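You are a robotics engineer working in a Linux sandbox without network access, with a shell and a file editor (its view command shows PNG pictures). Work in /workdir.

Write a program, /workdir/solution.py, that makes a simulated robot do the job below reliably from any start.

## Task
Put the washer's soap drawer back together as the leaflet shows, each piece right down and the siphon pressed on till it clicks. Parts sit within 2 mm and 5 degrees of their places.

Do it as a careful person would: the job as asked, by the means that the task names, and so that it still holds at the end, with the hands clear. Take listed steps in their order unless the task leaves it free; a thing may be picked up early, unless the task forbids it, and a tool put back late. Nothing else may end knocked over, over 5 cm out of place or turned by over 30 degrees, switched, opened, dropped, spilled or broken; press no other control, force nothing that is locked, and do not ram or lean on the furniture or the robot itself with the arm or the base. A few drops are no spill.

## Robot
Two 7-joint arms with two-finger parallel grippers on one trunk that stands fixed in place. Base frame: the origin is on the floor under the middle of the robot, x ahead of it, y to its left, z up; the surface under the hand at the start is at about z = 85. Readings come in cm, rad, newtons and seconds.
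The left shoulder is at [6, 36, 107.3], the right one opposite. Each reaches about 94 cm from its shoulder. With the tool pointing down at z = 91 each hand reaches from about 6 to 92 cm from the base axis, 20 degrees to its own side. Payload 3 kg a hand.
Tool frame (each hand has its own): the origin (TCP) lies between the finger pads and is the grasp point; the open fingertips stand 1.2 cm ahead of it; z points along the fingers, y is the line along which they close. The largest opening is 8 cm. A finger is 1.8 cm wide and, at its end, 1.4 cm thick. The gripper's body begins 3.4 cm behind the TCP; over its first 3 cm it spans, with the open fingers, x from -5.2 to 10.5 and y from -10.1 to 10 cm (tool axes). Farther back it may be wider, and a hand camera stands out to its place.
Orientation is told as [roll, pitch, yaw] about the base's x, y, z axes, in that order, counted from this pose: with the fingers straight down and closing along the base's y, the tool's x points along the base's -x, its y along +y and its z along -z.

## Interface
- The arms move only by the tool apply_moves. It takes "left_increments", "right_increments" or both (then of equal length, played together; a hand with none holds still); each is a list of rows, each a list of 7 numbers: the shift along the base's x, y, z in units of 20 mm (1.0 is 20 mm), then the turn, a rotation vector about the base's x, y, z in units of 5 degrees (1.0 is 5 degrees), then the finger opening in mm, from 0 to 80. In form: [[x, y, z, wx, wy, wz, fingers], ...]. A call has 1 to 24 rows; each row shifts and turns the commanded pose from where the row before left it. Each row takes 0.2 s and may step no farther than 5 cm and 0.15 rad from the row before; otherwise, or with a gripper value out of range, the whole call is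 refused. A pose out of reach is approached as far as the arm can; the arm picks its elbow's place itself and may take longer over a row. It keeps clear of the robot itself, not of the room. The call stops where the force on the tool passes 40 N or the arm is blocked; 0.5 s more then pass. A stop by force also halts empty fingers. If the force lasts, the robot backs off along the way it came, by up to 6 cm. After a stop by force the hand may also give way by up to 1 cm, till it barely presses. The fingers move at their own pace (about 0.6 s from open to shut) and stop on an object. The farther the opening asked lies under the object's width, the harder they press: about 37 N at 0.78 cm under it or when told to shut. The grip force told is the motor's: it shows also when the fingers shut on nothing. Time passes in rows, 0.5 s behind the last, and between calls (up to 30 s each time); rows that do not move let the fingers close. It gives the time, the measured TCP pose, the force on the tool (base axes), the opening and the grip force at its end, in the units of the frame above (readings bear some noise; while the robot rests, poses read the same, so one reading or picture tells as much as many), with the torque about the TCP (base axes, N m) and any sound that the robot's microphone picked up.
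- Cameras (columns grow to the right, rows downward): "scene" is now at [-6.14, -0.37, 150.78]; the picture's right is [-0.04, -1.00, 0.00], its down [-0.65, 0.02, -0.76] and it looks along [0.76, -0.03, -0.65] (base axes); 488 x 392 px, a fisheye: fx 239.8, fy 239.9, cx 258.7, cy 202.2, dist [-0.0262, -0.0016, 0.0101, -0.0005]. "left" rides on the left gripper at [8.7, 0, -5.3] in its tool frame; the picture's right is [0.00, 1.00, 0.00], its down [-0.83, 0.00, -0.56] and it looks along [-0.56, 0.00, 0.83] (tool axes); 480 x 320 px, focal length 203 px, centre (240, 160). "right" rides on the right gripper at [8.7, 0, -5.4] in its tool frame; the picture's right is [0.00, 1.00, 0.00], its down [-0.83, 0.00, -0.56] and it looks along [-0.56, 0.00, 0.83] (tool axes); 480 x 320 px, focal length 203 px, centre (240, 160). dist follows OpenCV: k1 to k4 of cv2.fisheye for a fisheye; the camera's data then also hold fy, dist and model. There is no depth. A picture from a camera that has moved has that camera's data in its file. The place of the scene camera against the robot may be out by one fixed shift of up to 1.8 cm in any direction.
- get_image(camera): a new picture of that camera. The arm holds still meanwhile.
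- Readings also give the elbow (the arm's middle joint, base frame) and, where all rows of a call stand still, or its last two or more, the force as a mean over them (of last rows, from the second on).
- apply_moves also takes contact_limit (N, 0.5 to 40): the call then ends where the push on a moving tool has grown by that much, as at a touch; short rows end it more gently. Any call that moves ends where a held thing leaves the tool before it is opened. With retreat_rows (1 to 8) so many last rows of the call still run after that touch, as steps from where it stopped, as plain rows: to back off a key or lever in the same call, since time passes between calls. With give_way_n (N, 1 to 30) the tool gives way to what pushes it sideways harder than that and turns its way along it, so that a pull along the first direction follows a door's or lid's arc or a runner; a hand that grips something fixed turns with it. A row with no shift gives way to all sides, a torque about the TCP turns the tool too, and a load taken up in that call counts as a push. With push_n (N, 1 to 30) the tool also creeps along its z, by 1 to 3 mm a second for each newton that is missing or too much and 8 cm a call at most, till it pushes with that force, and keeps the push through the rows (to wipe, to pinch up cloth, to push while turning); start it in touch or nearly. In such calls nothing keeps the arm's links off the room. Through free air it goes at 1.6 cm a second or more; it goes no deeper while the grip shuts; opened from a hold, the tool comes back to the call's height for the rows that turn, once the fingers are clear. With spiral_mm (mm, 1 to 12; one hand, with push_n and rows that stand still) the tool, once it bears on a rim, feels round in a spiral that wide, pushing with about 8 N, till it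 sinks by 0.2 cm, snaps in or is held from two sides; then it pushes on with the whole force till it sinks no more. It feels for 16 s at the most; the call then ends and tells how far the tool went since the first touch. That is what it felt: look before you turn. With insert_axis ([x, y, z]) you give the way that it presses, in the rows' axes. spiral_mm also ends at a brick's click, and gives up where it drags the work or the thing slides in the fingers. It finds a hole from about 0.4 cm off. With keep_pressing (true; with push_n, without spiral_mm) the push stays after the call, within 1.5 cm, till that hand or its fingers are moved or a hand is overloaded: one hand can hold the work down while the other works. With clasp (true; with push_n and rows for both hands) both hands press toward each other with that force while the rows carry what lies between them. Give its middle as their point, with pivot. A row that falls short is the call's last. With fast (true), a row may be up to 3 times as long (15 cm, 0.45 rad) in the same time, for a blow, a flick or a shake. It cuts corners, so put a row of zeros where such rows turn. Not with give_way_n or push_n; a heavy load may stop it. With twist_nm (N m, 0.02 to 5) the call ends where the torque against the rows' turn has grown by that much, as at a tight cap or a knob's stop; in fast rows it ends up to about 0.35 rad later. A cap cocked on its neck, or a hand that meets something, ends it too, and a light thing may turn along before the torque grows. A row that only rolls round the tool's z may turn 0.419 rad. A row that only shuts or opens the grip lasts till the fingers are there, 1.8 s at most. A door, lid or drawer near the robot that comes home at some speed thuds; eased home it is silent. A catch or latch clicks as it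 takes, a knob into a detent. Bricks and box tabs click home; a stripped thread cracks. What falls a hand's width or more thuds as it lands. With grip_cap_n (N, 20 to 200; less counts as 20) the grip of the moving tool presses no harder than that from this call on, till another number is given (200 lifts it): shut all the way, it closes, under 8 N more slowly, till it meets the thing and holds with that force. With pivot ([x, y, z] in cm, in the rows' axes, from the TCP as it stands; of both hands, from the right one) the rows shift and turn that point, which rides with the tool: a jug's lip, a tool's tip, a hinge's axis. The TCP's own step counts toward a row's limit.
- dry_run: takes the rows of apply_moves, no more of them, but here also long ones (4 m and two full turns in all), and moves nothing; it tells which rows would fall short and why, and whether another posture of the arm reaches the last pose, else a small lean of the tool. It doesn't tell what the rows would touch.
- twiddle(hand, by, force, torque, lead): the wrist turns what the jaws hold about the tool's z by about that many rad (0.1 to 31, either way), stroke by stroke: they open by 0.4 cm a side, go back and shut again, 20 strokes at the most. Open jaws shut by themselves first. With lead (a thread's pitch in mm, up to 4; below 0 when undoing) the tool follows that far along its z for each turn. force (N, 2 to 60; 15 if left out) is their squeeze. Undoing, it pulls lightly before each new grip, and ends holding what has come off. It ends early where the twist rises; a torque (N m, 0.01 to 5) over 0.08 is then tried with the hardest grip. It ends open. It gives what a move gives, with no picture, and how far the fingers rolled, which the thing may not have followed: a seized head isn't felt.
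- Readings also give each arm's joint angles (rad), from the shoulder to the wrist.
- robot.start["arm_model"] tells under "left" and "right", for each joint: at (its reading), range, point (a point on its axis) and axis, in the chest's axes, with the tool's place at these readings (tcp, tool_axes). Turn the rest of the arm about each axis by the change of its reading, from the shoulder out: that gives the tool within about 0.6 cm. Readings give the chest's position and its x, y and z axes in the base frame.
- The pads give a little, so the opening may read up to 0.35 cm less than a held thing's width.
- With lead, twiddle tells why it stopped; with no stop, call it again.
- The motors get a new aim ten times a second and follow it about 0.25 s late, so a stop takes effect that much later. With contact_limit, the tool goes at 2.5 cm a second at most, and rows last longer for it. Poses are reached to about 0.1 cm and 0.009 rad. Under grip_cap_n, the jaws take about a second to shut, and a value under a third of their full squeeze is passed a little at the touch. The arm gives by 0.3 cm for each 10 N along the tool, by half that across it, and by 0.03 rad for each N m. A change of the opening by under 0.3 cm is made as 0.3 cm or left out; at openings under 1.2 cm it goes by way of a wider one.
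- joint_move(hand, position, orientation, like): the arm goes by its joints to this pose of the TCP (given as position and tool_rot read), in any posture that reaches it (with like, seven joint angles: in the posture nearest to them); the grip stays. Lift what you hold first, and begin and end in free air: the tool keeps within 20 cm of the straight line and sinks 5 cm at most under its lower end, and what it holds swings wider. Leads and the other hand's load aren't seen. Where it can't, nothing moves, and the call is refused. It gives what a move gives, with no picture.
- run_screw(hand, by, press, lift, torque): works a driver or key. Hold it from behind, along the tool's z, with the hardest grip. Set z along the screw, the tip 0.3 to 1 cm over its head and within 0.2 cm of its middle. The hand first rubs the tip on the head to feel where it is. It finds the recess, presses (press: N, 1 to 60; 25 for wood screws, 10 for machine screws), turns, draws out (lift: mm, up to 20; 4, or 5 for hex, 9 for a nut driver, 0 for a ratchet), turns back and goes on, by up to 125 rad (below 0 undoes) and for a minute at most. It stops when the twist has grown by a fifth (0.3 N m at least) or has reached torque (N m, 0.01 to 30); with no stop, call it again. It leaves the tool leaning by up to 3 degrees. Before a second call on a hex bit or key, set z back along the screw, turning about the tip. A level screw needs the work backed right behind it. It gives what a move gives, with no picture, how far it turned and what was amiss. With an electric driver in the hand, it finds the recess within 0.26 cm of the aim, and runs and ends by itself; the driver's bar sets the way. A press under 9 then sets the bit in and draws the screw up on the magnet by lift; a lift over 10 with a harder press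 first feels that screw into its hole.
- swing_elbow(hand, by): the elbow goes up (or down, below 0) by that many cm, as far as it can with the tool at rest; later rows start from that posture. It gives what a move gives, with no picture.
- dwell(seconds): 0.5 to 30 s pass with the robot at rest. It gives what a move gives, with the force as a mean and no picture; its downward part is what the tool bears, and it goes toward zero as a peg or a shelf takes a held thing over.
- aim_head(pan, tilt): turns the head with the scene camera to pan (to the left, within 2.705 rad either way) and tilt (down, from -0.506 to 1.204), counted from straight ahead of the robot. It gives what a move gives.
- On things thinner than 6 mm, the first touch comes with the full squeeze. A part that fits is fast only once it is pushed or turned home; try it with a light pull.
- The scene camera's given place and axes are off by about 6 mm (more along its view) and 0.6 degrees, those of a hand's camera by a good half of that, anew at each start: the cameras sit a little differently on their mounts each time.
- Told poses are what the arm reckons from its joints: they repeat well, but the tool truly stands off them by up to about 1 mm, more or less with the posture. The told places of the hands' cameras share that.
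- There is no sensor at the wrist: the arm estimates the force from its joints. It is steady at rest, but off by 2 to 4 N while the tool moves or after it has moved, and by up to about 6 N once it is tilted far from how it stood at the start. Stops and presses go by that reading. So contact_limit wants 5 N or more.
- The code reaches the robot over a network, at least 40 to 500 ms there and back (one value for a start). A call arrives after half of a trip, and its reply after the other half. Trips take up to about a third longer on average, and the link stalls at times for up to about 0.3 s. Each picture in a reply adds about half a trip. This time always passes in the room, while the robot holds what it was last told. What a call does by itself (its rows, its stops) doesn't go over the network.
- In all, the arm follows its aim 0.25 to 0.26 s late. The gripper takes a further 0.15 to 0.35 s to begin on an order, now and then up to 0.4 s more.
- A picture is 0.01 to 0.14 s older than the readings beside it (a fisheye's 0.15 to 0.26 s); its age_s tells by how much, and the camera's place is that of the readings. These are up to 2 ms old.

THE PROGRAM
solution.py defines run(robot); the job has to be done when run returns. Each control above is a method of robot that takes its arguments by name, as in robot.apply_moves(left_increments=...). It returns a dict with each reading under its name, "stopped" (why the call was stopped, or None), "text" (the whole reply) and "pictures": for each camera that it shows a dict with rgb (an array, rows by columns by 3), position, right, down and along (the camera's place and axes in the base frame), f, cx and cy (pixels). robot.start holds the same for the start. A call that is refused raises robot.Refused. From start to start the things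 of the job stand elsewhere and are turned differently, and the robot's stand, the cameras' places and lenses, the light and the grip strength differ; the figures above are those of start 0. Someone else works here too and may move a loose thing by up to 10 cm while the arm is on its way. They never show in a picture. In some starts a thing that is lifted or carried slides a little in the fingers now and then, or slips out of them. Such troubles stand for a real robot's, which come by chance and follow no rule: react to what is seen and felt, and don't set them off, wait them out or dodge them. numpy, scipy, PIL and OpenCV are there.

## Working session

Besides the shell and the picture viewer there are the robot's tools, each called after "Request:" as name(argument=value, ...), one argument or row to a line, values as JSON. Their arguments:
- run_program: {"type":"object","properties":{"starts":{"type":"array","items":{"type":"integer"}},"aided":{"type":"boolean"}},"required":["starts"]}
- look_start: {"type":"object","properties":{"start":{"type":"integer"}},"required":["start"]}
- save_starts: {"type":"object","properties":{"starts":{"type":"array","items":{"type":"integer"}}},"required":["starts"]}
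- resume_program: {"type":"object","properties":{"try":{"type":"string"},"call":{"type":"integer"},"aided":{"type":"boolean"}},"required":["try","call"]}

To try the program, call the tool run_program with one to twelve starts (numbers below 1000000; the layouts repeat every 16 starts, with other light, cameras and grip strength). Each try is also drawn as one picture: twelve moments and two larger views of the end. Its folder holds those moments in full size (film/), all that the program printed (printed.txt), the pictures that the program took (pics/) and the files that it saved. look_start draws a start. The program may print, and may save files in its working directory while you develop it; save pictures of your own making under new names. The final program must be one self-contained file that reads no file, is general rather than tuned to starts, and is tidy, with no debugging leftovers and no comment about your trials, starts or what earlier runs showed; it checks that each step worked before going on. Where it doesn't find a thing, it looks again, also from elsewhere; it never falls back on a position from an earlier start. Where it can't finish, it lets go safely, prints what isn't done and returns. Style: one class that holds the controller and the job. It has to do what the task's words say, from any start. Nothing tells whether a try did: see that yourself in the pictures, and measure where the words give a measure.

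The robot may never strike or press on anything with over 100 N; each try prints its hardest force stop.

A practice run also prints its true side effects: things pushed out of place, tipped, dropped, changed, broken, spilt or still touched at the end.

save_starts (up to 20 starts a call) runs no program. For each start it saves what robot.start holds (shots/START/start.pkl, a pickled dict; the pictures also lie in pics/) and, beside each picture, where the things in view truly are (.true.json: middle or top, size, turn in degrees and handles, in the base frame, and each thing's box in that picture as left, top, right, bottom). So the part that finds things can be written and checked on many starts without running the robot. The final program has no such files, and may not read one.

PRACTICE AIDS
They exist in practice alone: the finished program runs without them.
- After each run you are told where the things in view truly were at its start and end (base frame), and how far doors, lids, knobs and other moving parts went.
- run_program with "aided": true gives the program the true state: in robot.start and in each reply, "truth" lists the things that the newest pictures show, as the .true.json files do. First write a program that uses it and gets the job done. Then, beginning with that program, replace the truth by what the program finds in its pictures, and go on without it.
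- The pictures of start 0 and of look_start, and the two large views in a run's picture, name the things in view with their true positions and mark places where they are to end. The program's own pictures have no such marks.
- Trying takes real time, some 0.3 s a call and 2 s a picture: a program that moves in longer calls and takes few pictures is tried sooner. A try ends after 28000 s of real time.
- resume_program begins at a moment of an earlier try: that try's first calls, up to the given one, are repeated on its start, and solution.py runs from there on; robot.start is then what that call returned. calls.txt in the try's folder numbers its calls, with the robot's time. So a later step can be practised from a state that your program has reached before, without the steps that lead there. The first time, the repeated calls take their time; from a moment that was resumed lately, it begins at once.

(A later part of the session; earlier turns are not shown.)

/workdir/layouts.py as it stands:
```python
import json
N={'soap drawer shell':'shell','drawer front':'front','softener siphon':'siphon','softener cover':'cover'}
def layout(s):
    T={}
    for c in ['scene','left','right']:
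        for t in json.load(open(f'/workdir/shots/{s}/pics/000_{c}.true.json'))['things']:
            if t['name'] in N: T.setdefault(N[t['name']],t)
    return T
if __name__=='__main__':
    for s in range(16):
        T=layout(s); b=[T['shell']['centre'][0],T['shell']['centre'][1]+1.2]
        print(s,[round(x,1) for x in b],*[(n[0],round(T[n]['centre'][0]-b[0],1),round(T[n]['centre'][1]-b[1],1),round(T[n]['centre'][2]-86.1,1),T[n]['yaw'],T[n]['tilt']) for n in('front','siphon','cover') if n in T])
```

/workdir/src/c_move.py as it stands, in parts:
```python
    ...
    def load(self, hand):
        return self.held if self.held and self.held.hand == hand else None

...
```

```bash
cd /workdir && cat src/dev.py && cat t_plan.py && cat rp.py && cat dv.sh
```

```text
# ======== DEV ONLY ========
import pickle, time, traceback
NAMES = {"liquid gate": "gate", "drawer divider": "divider", "softener siphon": "siphon", "softener cover": "cover",
         "drawer front": "front", "soap drawer shell": "shell", "drawer kit board": "mat"}
CENTRE = {"gate": (0, 0, 3.3), "divider": (0, 0, 3.3), "siphon": (0, 0, 3.4), "cover": (0, 0, 1.25),
          "front": (0, -0.35, 3.5), "shell": (0, 0, 2.5), "mat": (0, 0, 0.15)}
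np.set_printoptions(precision=2, suppress=True, linewidth=200)


class Recorder:
    def __init__(self, robot):
        self.r, self.start, self.Refused = robot, robot.start, robot.Refused
        self.log, self.truth, self.n, self.snaps = [("start", {}, robot.start)], {}, 0, {}

    def __getattr__(self, name):
        def call(**k):
            o = getattr(self.r, name)(**k)
            self.n += 1
            self.log.append((name, k, o))
            for t in o.get("truth") or []:
                if t["name"] in NAMES:
                    self.truth[NAMES[t["name"]]] = dict(t, n=self.n)
            if name == "dry_run" and "short" in o["text"]:
                print("   dry:", o["text"][:160].replace("\n", " "))
            if name == "apply_moves":
                extra = [l for l in o["text"].split("\n") if l.split(":")[0].split("_")[0] not in
                         ("time", "left", "right", "chest position", "chest axes", "head pan, tilt") and "allow a turn" not in l and l.strip()]
                h = "left" if "left_increments" in k else "right"
                if extra or "contact_limit" in k:
                    print(f"   #{self.n} {h} {o[h + '_position']} F{o[h + '_force']} gap {o[h + '_finger_gap']}", " | ".join(extra)[:170])
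            return o
        return call


class Dev(DrawerJob):
    def versus(self, name, pose=None):
        pose = self.places.get(name) if pose is None else pose
        if pose is None:
            return f"{name}: unknown"
        c, t = carry(pose, CENTRE[name]), self.robot.truth.get(name)
        s = f"{name} {c} yaw {heading(-pose[:3, 1]):.1f} tilt {np.degrees(np.arccos(np.clip(pose[2, 2], -1, 1))):.1f}"
        if t:
            s += f" | err {c - t['centre']} yaw {t['yaw']} tilt {t['tilt']} age {self.robot.n - t['n']}"
        return s

    def take_view(self, camera):
        view = super().take_view(camera)
        view.n = self.robot.n
        state = {k: v for k, v in vars(self).items() if k not in ("robot", "state")}
        self.robot.snaps[view.n] = pickle.dumps((camera, state, dict(self.state, pictures=None), dict(self.robot.truth)))
        return view

    def best_fit(self, name, poses, views, *a, **k):
        pose, agreement = super().best_fit(name, poses, views, *a, **k)
        print(f"   #{self.robot.n} fit {len(poses)}x{len(views)} {agreement:.2f}", self.versus(name, pose) if pose is not None else name)
        return pose, agreement

    def calibrate(self, views):
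        super().calibrate(views)
        print("  mounts", {h: np.r_[e[:3], np.degrees(e[3:])] for h, e in self.mount_error.items()}, self.gain)
        for name in self.places:
            print("    ", self.versus(name), f"{self.agreement(name, self.places[name], views):.2f}")

    def measure_hold(self, views, with_shell):
        before = self.held.grasp.pose
        super().measure_hold(views, with_shell)
        d = inverse(self.held.grasp.pose) @ before
        print("   hold change", d[:3, 3], np.degrees(rotation_vector(d)), "|", self.versus(self.held.name))
        if with_shell:
            print("        ", self.versus("shell"), f"{self.agreement('shell', self.places['shell'], views):.2f}")

    def pick(self, way):
        print(f"#{self.robot.n} t={self.state['time']:.0f} PICK {way.name} {way.hand} cost {way.cost:.1f} open {way.opening:.1f} w {way.grasp.width}",
              self.posture(way.hand, self.places[way.name] @ way.grasp.pose), "in piece", way.grasp.pose[:3, 3], way.grasp.pose[:3, 2])
        super().pick(way)

    def hand_over(self, second, meeting):
        print(f"#{self.robot.n} t={self.state['time']:.0f} HANDOVER", self.posture(self.held.hand, meeting @ self.held.grasp.pose),
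              self.posture(OTHER[self.held.hand], meeting @ second.pose))
        super().hand_over(second, meeting)

    def insert(self, seat, opening):
        print(f"#{self.robot.n} t={self.state['time']:.0f} INSERT {self.held.name} {self.held.hand}", self.posture(self.held.hand, self.seat(self.held.name) @ seat @ self.held.grasp.pose), opening, f'tilt {np.degrees(np.arccos(min(seat[2,2],1))):.0f}')
        super().insert(seat, opening)

    def lay_aside(self, *a, **k):
        print(f"#{self.robot.n} t={self.state['time']:.0f} ASIDE {self.held.name}")
        super().lay_aside(*a, **k)

    def search(self, name):
        print(f"#{self.robot.n} t={self.state['time']:.0f} SEARCH {name}")
        super().search(name)


def run(robot):
    import builtins
    rec = Recorder(robot)
    t0 = time.process_time()
    out = open("dev.txt", "w")

    def both(*a, **k):
        builtins.print(*a, file=out, flush=True)
        line = " ".join(map(str, a))
        if not line.startswith(("#", " ")):
            builtins.print(f"[{rec.n}]", line[:110] if "Traceback" not in line else line)
    globals()["print"] = both
    try:
        Dev(rec).run()
    except Exception:
        print(traceback.format_exc())
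    print("cpu", round(time.process_time() - t0), "calls", rec.n, "pictures", sum(l[0] == "get_image" for l in rec.log))
    if True:
        pickle.dump(rec.snaps, open("snaps.pkl", "wb"))
        slim = [(n, k, dict(o, pictures={c: dict(p, rgb=None) for c, p in (o.get("pictures") or {}).items()})) for n, k, o in rec.log]
        pickle.dump(slim, open("log.pkl", "wb"))
"""planner-only simulation on true/random layouts: python3 t_plan.py [first last] ; no robot, no vision"""
import sys,pickle,time,numpy as np,io,contextlib
from clean import *
import clean
from layouts import layout
np.set_printoptions(precision=1,suppress=True,linewidth=200)
def settle(name,x,y,yaw,mat,rest=0):
    th=MODELS[name]; r=th.rests[rest][0]
    best=None
    G=placed(mat,GROUND)
    pts=np.vstack([th.corners,th.points])
    for tx,ty in product(range(-20,21,4) if name!='siphon' else range(-20,21,4),(0,)):
        p=shift(x,y,0)@turn(y=tx)@turn(z=yaw)@shift(*-carry(r,th.middle))@r
        q=carry(p,pts); l=carry(inverse(mat),q)
        g=np.where((abs(l[:,0])<9.5)&(abs(l[:,1])<28),0,-1.1)+mat[2,3]
        dz=(g-q[:,2]).max()
        if best is None or dz<best[0]-1e-3 or (abs(dz-best[0])<1e-3 and abs(tx)<best[2]): best=(dz,shift(z=dz)@p,abs(tx))
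    return best[1]
class Bot:
    Refused=ZeroDivisionError
    def __init__(s,n): s.start=pickle.load(open(f'shots/{n}/start.pkl','rb'))
class Sim(DrawerJob):
    def setup(s,world):
        s.world=world; s.state=dict(s.state); s.story=[]; s.poses={h:DrawerJob.tool(s,h) for h in SIDES}; s.gaps={h:8. for h in SIDES}
    def tool(s,h): return s.poses[h] if hasattr(s,'poses') else DrawerJob.tool(s,h)
    def gap(s,h): return s.gaps[h]
    def survey(s,d):
        for n,p in s.world.items(): s.note(n,p)
        for h,side in SIDES.items(): s.poses[h]=s.aim[h]=shift(40,38*side,112)@DOWN
    def play(s,h,poses,**o):
        s.poses[h]=s.aim[h]=poses[-1]; s.state['text']=''
        if s.opening[h]>0: s.gaps[h]=s.opening[h]
        s.check_hold()
        if s.held: s.world[s.held.name]=s.places[s.held.name]
    def feel(s,h,goal,step=.4,limit=8):
        if limit==10: goal=shift(z=.6)@goal
        if limit==6: goal=shift(z=1.)@goal
        s.play(h,[goal]); return False
    def press(s,h): s.clicked=True
    def shut_on(s,h,n,g): s.gaps[h]=(g.becomes or g).width; return super().shut_on(h,n,g)
    def in_reach(s,h,p): return True
    def take_view(s,c): return Record(told=s.tool(c)@s.lens[c])
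    def best_fit(s,n,poses,*a,**k): return poses[0],1.
    def missed(s,*a): return False
    def measure_hold(s,*a,**k): pass
    def inspect(s): pass
    def search(s,n): s.note(n,s.world[n])
    def pick(s,w): s.story.append(f'{w.name[:3]}-{w.hand[0]}({w.grasp.width:.1f},{w.cost:.1f})'); super().pick(w)
    def hand_over(s,*a): s.story.append('HO'); super().hand_over(*a)
    def lay_aside(s,*a): s.story.append('ASIDE'); super().lay_aside(*a)
    def insert(s,seat,op): s.story.append(f'in{s.seating(s.held.hand,s.held.name,s.held.grasp)[0]:.1f}'+(f't{np.degrees(np.arccos(seat[2,2])):.0f}' if seat[2,2]<.9999 else '')); super().insert(seat,op)
def world(n,rng=None):
    T=layout(n%16); b=np.array(T['shell']['centre'][:2])+[0,1.2]; mat=shift(*b,86.1)
    W={'mat':mat,'shell':mat@shift(y=-1.2),'gate':mat@MODELS['gate'].holder,'divider':mat@MODELS['divider'].holder}
    box={'front':((-11,6),(12,28)),'siphon':((-10,17),(-30,-9)),'cover':((-10,12),(-30,-15))}
    r=rng or np.random.default_rng(n)
    for k in('front','cover','siphon'):
        for _ in range(500):
            xy=T[k]['centre'][:2] if rng is None else b+[r.uniform(*q) for q in box[k]]
            yaw=T[k]['yaw']+90 if rng is None and k!='siphon' else r.uniform(0,360)
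            p=settle(k,*xy,yaw,mat)
            oth=joined([placed(W[o],MODELS[o].boxes) for o in W if o!='mat']+[placed(mat,q) for q in(LEAFLET,HOLDERS,KEEP_OUT)])
            if (rng is None and k!='siphon') or clearance(placed(p,MODELS[k].boxes),oth)>(.3 if rng is None else .8): break
        W[k]=p
    return W
def trial(n,W):
    j=Sim(Bot(n%16)); j.setup(W); t=time.time(); out=io.StringIO()
    desc=' '.join(f"{k[0]}{carry(inverse(W['mat'])@W[k],MODELS[k].middle)[:2]}{heading(W[k][:3,2 if k=='siphon' else 0]):.0f}" for k in('front','siphon','cover'))
    with contextlib.redirect_stdout(out): j.run()
    lines=list(dict.fromkeys(out.getvalue().strip().split('\n')))
    return j,desc,lines,time.time()-t
if __name__=='__main__':
    quiet=len(sys.argv)>3
    for n in range(int(sys.argv[1]),int(sys.argv[2])):
        W=world(n,np.random.default_rng(n) if n>=16 else None)
        j,desc,lines,t=trial(n,W)
        if not quiet or len(lines)>1: print(n,W['mat'][:2,3],desc if len(lines)>1 else '',f'{t:.0f}s',' '.join(j.story)[:260],'|',' '.join(lines[:-1])[:300], 'OK' if len(j.done)==5 else 'FAIL',flush=True)
"""offline access to a run: job,views = at(run, [call numbers]); job state is that of the LAST view"""
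import pickle,cv2,numpy as np,glob,importlib
import clean as S
from clean import *
np.set_printoptions(precision=2,suppress=True,linewidth=200)
NAMES = {"liquid gate": "gate", "drawer divider": "divider", "softener siphon": "siphon", "softener cover": "cover","drawer front": "front", "soap drawer shell": "shell", "drawer kit board": "mat"}
CENTRE = {"gate": (0, 0, 3.3), "divider": (0, 0, 3.3), "siphon": (0, 0, 3.4), "cover": (0, 0, 1.25),"front": (0, -0.35, 3.5), "shell": (0, 0, 2.5), "mat": (0, 0, 0.15)}
_c={}
def rdir(run): return '/workdir/runs/%03d_start%d'%run
def data(run):
    d=rdir(run)
    if d not in _c: _c[d]=(pickle.load(open(d+'/log.pkl','rb')),pickle.load(open(d+'/snaps.pkl','rb')))
    return _c[d]
def pics(run): return [(n,pickle.loads(b)[0]) for n,b in data(run)[1].items()]
def picfile(run,n):
    fs=sorted(glob.glob(rdir(run)+'/pics/*.png'),key=lambda f:int(f.split('/')[-1].split('_')[0]))
    fs=[f for f in fs if not f.split('/')[-1].startswith('000')]
    return fs[list(data(run)[1]).index(n)]
class R:
    Refused=ValueError
    def get_image(s,camera): return {'pictures':{camera:s.p}}
def at(run,ns,state_from=None):
    log,snaps=data(run); views=[]
    j=DrawerJob.__new__(DrawerJob); j.robot=R()
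    last=pickle.loads(snaps[state_from or ns[-1]])
    for n in ns:
        cam,state,rd,truth=pickle.loads(snaps[n])
        vars(j).update(last[1]); j.state=rd
        j.robot.p=dict(log[n][2]['pictures'][cam],rgb=cv2.imread(picfile(run,n))[...,::-1])
        v=j.take_view(cam); v.n=n; v.truth=truth; views.append(v)
    j.truth=truth
    return j,views
def overlay(j,v,poses=None,sc=3,crop=None,reach=3,flip=True):
    im=cv2.resize(np.ascontiguousarray(v.picture['rgb'][...,::-1]),None,fx=sc,fy=sc,interpolation=cv2.INTER_CUBIC)
    allq=[]
    for name,pose in (poses if poses is not None else j.places).items():
        pts=j.outline(v,name,pose)[0]
        if not len(pts): continue
        q=j.project(v,pts)[0]; allq.append(q)
        t=j.trace(v,name,pose,reach)
        for p in t.pixels: cv2.circle(im,tuple(np.int32((p+.5)*sc*16-8)),24,(0,255,0),-1,cv2.LINE_AA,4)
        for p in q: cv2.circle(im,tuple(np.int32((p+.5)*sc*16-8)),20,(0,0,255),-1,cv2.LINE_AA,4)
    if crop and allq:
        q=np.vstack(allq); a=np.maximum((q.min(0)-crop)*sc,0).astype(int); b=((q.max(0)+crop)*sc).astype(int); im=im[a[1]:b[1],a[0]:b[0]]
    if flip and v.camera!='scene': im=np.ascontiguousarray(im[::-1,::-1])
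    cv2.putText(im,f'{v.n}{v.camera[0]}',(4,14),0,.5,(0,255,255),1)
    return im
def sheet(ims,cols=2,out='/workdir/v/a.png',maxw=1500):
    H=max(i.shape[0] for i in ims);W=max(i.shape[1] for i in ims)
    ims=[cv2.copyMakeBorder(i,0,H-i.shape[0],0,W-i.shape[1],0) for i in ims]
    while len(ims)%cols: ims.append(np.zeros_like(ims[0]))
    im=np.vstack([np.hstack(ims[i:i+cols]) for i in range(0,len(ims),cols)])
    if im.shape[1]>maxw: im=cv2.resize(im,None,fx=maxw/im.shape[1],fy=maxw/im.shape[1],interpolation=cv2.INTER_AREA)
    cv2.imwrite(out,im)
def err(j,name,pose,truth=None):
    t=(truth or j.truth).get(name); c=carry(pose,CENTRE[name])
    return f"{name} {c} yaw {heading(-pose[:3,1]):.1f} tilt {np.degrees(np.arccos(np.clip(pose[2,2],-1,1))):.1f}"+(f" err {c-t['centre']} ({t['yaw']},{t['tilt']})" if t else '')
#!/bin/bash
# dv.sh RUN START [from] [to]  : compact dev log
f=$(printf "/workdir/runs/%03d_start%d/dev.txt" $1 $2)
awk -v a=${3:-0} -v b=${4:-99999} '{ if (match($0,/#[0-9]+/)) n=substr($0,RSTART+1,RLENGTH-1)+0; if (n>=a && n<=b) print }' $f | sed -e 's/stopped in row \([0-9]*\) ([a-z]* hand): the force on the tool changed.*/TOUCH r\1/' -e 's/ age 0//' -e 's/  */ /g' | uniq | cut -c1-170
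```

```bash
cd /workdir
python3 - <<'E'
import pickle,numpy as np
np.set_printoptions(precision=0,suppress=True,linewidth=200)
log=pickle.load(open('runs/012_start13/log.pkl','rb'))
am=log[0][2]['arm_model']['left']
print({k:np.round(np.array(v),2).tolist() for k,v in am.items() if k in('range','axis','point')})
last=None
for i,(n,k,o) in enumerate(log):
    if n=='apply_moves' and 'left_increments' in k:
        q=np.degrees(o['left_joint angles'])
        if last is None or abs(q-last).max()>25:
            print(i,np.array(o['left_position']),np.degrees(o['left_tool_rot']),q,np.array(o['left_elbow'])); last=q
E
grep -n "HANDOVER\|ASIDE\|Setback" runs/012_start13/dev.txt | cut -c1-170; python3 t_why.py 6 | head -30
```

```text
{'range': [[-2.86, 2.86], [-1.73, 1.73], [-2.86, 2.86], [0.1, 3.04], [-2.86, 2.86], [-0.58, 3.12], [-3.65, 2.08]], 'point': [[6.0, 36.0, 0.0], [6.0, 36.0, 0.0], [12.26, 34.87, 30.95], [20.08, 32.81, 29.3], [58.09, 22.94, 29.32], [58.09, 22.94, 29.32], [66.61, 20.7, 18.62]], 'axis': [[0.0, 0.0, -1.0], [0.18, 0.98, 0.0], [-0.2, 0.04, -0.98], [0.25, 0.97, -0.02], [-0.95, 0.25, 0.21], [0.25, 0.97, 0.0], [-0.0, -0.0, 1.0]]}
1 [ 44.  21. 116.] [ 0. -0.  0.] [ 13. -27.   7. 133.   3.  74.  19.] [ -1.  37. 139.]
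11 [ 57.   9. 106.] [ 0. -5.  0.] [ 16.   4.  13. 117.  -4.  56.  31.] [ 15.  32. 138.]
14 [ 66.  18. 106.] [  0.  -5. -90.] [  3.  14.  14. 103.   2.  62. -75.] [ 21.  33. 136.]
17 [ 70.   7. 108.] [  1.  10. 154.] [   0.   24.   28.   91.  -12.   59. -175.] [ 25.  32. 133.]
21 [ 69.  -3. 103.] [   0.   10. -150.] [  22.   36.   17.   75.  -20.   67. -107.] [ 28.  25. 128.]
24 [ 63.  -2. 102.] [  1.  -5. -34.] [32. 23.  2. 95. -2. 57.  1.] [ 23.  25. 133.]
28 [ 65.  -9. 102.] [-0. -5. 60.] [ 46.  39. -11.  69.   2.  73.  96.] [ 25.  18. 127.]
31 [ 48.  38. 106.] [-0.  0.  0.] [ 28. -25. -29. 143. -14.  60.   8.] [  2.  43. 139.]
57 [60. 11. 99.] [ 1. -0.  0.] [ 43.  14. -20. 114.   5.  53.  21.] [ 19.  28. 136.]
67 [ 63.  -9. 101.] [0. 0. 0.] [ 48.  36. -14.  76.   9.  68.  34.] [ 24.  19. 128.]
86 [69. 12. 99.] [ -0. -10.   0.] [ 38.  23. -18. 104.   4.  45.  19.] [ 23.  26. 133.]
111 [ 46.  38. 106.] [0. 0. 0.] [ 27. -29. -28. 147. -15.  61.  10.] [ -0.  43. 138.]
129 [ 45.  10. 103.] [ -8. -47. -80.] [ 92. -38. -68. 152.  21.  25. -78.] [ 14.  53. 134.]
135 [46.  3. 98.] [ -0. -52. -90.] [120. -44. -87. 149.  23.   8. -90.] [ 24.  51. 130.]
146 [ 61.  -7. 104.] [  22.    7. -138.] [ 164.  -34. -116.  103.  -49.   45.  -72.] [ 28.  35. 131.]
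147 [ 63.  -9. 105.] [  17.   16. -146.] [164. -63. -94.  92. -83.  74. -72.] [ 35.  36. 121.]
164 [ 45.  18. 101.] [   0.   30. -153.] [107. -59. -66. 149. -83.  84. -68.] [ 21.  58. 127.]
175 [ 39.  21. 103.] [  1.  -5. -34.] [ 84. -58. -57. 154. -50.  70.  29.] [ 10.  61. 128.]
179 [ 42.  12. 103.] [ 0. -5. 60.] [ 84. -23. -47. 142. -26.  58. 115.] [ 11.  44. 139.]
182 [ 45.  23. 103.] [ -1.  -3. -63.] [ 91. -55. -66. 145. -50.  72.  -6.] [ 14.  60. 128.]
183 [ 45.  25. 103.] [ -0.  -5. -90.] [ 90. -63. -67. 144. -54.  76. -33.] [ 14.  63. 124.]
187 [45. 18. 98.] [  0. -15.  -2.] [ 88. -36. -65. 152. -58.  46.  65.] [ 13.  52. 135.]
198 [ 69. -12. 105.] [ -0. -15. -44.] [ 52.  40. -22.  69.  19.  59. -16.] [ 25.  17. 126.]
210 [ 69. -12.  94.] [  0. -14. -45.] [35. 45.  3. 75. -1. 47. -7.] [ 29.  19. 124.]
222 [ 45.  38. 106.] [-0. -0.  0.] [  4. -26.  -7. 147.  -3.  58.  -1.] [ -0.  37. 139.]
243 [ 50.   1. 108.] [ -0. -35. -30.] [ 17. -10.  22. 141.  -8.  14.  17.] [  7.  32. 140.]
260 [68. 23. 99.] [  8.  -0. -83.] [  8.  15.   4. 113.  -5.  45. -68.] [ 22.  33. 136.]
270 [ 66.   7. 101.] [  -0.    1. -171.] [   8.   24.   21.   96.  -10.   61. -140.] [ 25.  30. 133.]
291 [ 67.  -4. 104.] [   0.   10. -150.] [  24.   34.   16.   78.  -19.   67. -106.] [ 27.  24. 129.]
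294 [ 61.  -2. 103.] [  1.  -5. -34.] [ 32.  20.   4. 100.  -2.  55.   2.] [ 21.  26. 134.]
298 [ 45.  38. 106.] [-0. -0. -0.] [ 13. -27. -15. 147.  -8.  59.   3.] [ -1.  40. 139.]
49:#122 t=232 HANDOVER [45.49 -2.88 97.87 51.16 -0.   90.  ] [ 45.49   2.88  98.07 -51.16  -0.   -90.  ]
56:Setback: the left hand was stopped: out of reach.
61:Setback: the left hand has no free way.
66:Setback: the left hand has no free way.
71:Setback: the left hand has no free way.
76:Setback: the left hand has no free way.
81:Setback: the left hand has no free way.
82:#162 t=278 ASIDE siphon== 6
```

```bash
cd /workdir && for r in runs/012_start{1,2,3,12,13}; do echo $r; grep -h "hold change" $r/dev.txt | sed -e 's/ *hold change //' -e 's/\] yaw.*| err/] err/' -e 's/ age.*//' -e 's/  */ /g' | sed -e 's/| \([a-z]*\) \[[^]]*\]/\1/' | cut -c1-110; done
```

```text
runs/012_start1
[-0.01 0.13 0.06] [0.02 0.31 0.06] gate err [ 0.03 0.12 -0.03] yaw -90.0 tilt 0
[ 0.03 0.13 -0.08] [ 0.03 -0.62 0.08] divider err [ 0.06 0.19 -0.04] yaw -90.0 tilt 0
[-0.8 0.02 0.1 ] [-0. -0.68 0.1 ] siphon err [0.01 0.73 0.36] yaw -113.0 tilt 60
[-0.47 -0.11 0.75] [ 0.14 -0.65 0.07] siphon err [-0. 0.13 -0.1 ] yaw 168.0 tilt 0
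[ 0. -0.01 0.02] [-0.04 0.03 -0.02] siphon err [-0.06 0.1 -0.09] yaw 168.0 tilt 1
[ 0.07 -0.05 0.03] [ 0.15 -0.16 -0.15] cover err [-0.09 0.12 0. ] yaw -90.0 tilt 10
[0.07 0.1 0.03] [ 0.96 0.19 -0.03] front err [ 0.1 0.11 -0.05] yaw -90.0 tilt 1
[ 0.02 0.02 -0. ] [-0.11 0.03 -0.09] front err [ 0.09 0.07 -0.12] yaw -90.0 tilt 1
runs/012_start2
[ 0.08 -0.06 -0.03] [-0.3 -1.54 -0.03] gate err [ 0.14 -0.06 -0.13] yaw -90.0 tilt 1
[ 0.14 -0.07 -0.07] [-0.24 -3.76 0.09] divider err [ 0.13 -0.03 -0.09] yaw -90.0 tilt 1
[-0.08 0. -0.01] [ 0.1 -0.05 -0.03] divider err [ 0.18 -0.08 -0.16] yaw -90.0 tilt 4
[-0.14 0.01 0.05] [-0.12 3.82 0.03] divider err [ 0.16 -0.03 -0.06] yaw -90.0 tilt 4
[ 0.28 -0.03 0.02] [-0.16 -2.23 0.08] divider err [ 0. -0.01 -0.15] yaw -90.0 tilt 0
runs/012_start3
[-0.06 0.13 0.05] [ 0.08 -0.22 -0.01] gate err [ 0. 0.12 -0.1 ] yaw -90.0 tilt 0
[-0.11 0.15 -0.05] [-0.1 0. -0.01] divider err [ 0.12 0.05 -0.09] yaw -90.0 tilt 0
[ 0.12 -0.04 0.13] [-1.31 1.02 0.33] siphon err [ 0.01 0.06 -0.08] yaw 155.0 tilt 37
[-0.17 0.1 0.22] [ 0.01 0.08 -0.02] siphon err [ 0.12 0.03 -0.08] yaw -99.0 tilt 0
[-0.04 0.06 0.02] [-0.1 0.35 0.05] siphon err [ 0.04 0.01 -0.04] yaw -99.0 tilt 0
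[0.14 0.08 0.02] [-0.33 -0.12 -0.15] cover err [ 0.11 0.03 -0.14] yaw -90.0 tilt 0
[0.14 0.07 0.13] [-1.25 -0.61 0.24] front err [ 0.13 0. -0.14] yaw -90.0 tilt 2
runs/012_start12
[-0.01 -0.07 0.06] [-0.23 -0.65 -0.39] gate err [-0.08 -0. 0.03] yaw -90.0 tilt 0
[-0.07 -0.04 0.05] [-0.49 -0.15 -0.25] divider err [-0.12 0.02 0.06] yaw -90.0 tilt 1
[-0.3 0.1 -0.66] [-0.04 11.57 -0.08] siphon err [-0.07 0.03 0.4 ] yaw -11.0 tilt 60
[-0.57 -0. 0.05] [-0.1 11.87 -0.05] siphon err [-0.18 -0.04 -0.12] yaw -95.0 tilt 11
[ 0.04 -0.02 -0.04] [0.19 0.49 0.07] siphon err [-0.13 0.02 -0.02] yaw -96.0 tilt 0
[ 0.05 -0.06 0.13] [-0.16 -0.33 -0.41] cover err [ 0.02 0.04 -0.02] yaw -90.0 tilt 0
[ 0.03 -0.06 0.02] [-0.46 -0.21 -0.19] front err [-0.12 0.01 0.01] yaw -90.0 tilt 1
runs/012_start13
[ 0.07 0.03 -0.06] [ 0.02 -0.52 -0.32] gate err [-0.12 0.03 -0.06] yaw -90.0 tilt 1
[0.01 0.07 0.01] [ 0.18 -1.09 -0.16] divider err [ 0.02 0.09 -0.14] yaw -90.0 tilt 0
[ 0.05 -0.05 0.05] [-0.06 0.91 -0.12] siphon err [ 0.1 -0.09 -0.15] yaw 14.0 tilt 81
[ 0.32 -0.01 -0.16] [ 0.33 -2.59 -0.06] siphon err [-0.25 0.15 0. ] yaw -46.0 tilt 0
[-0.13 -0.04 0.02] [ 0.05 1.28 -0. ] siphon err [-0.16 0.15 -0.01] yaw -46.0 tilt 2
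[-0.19 -0.08 0.07] [ 0.45 -0.05 0.06] cover err [ 0.15 0.11 -0.1 ] yaw -89.0 tilt 0
[-0.03 0.06 0. ] [ 0.33 -0.05 -0.29] cover err [ 0.05 0.14 -0.09] yaw -89.0 tilt 0
[-0.18 -0.09 0.17] [ 0.77 0.23 -0.09] front err [-0.08 0.11 -0.04] yaw -89.0 tilt 1
```

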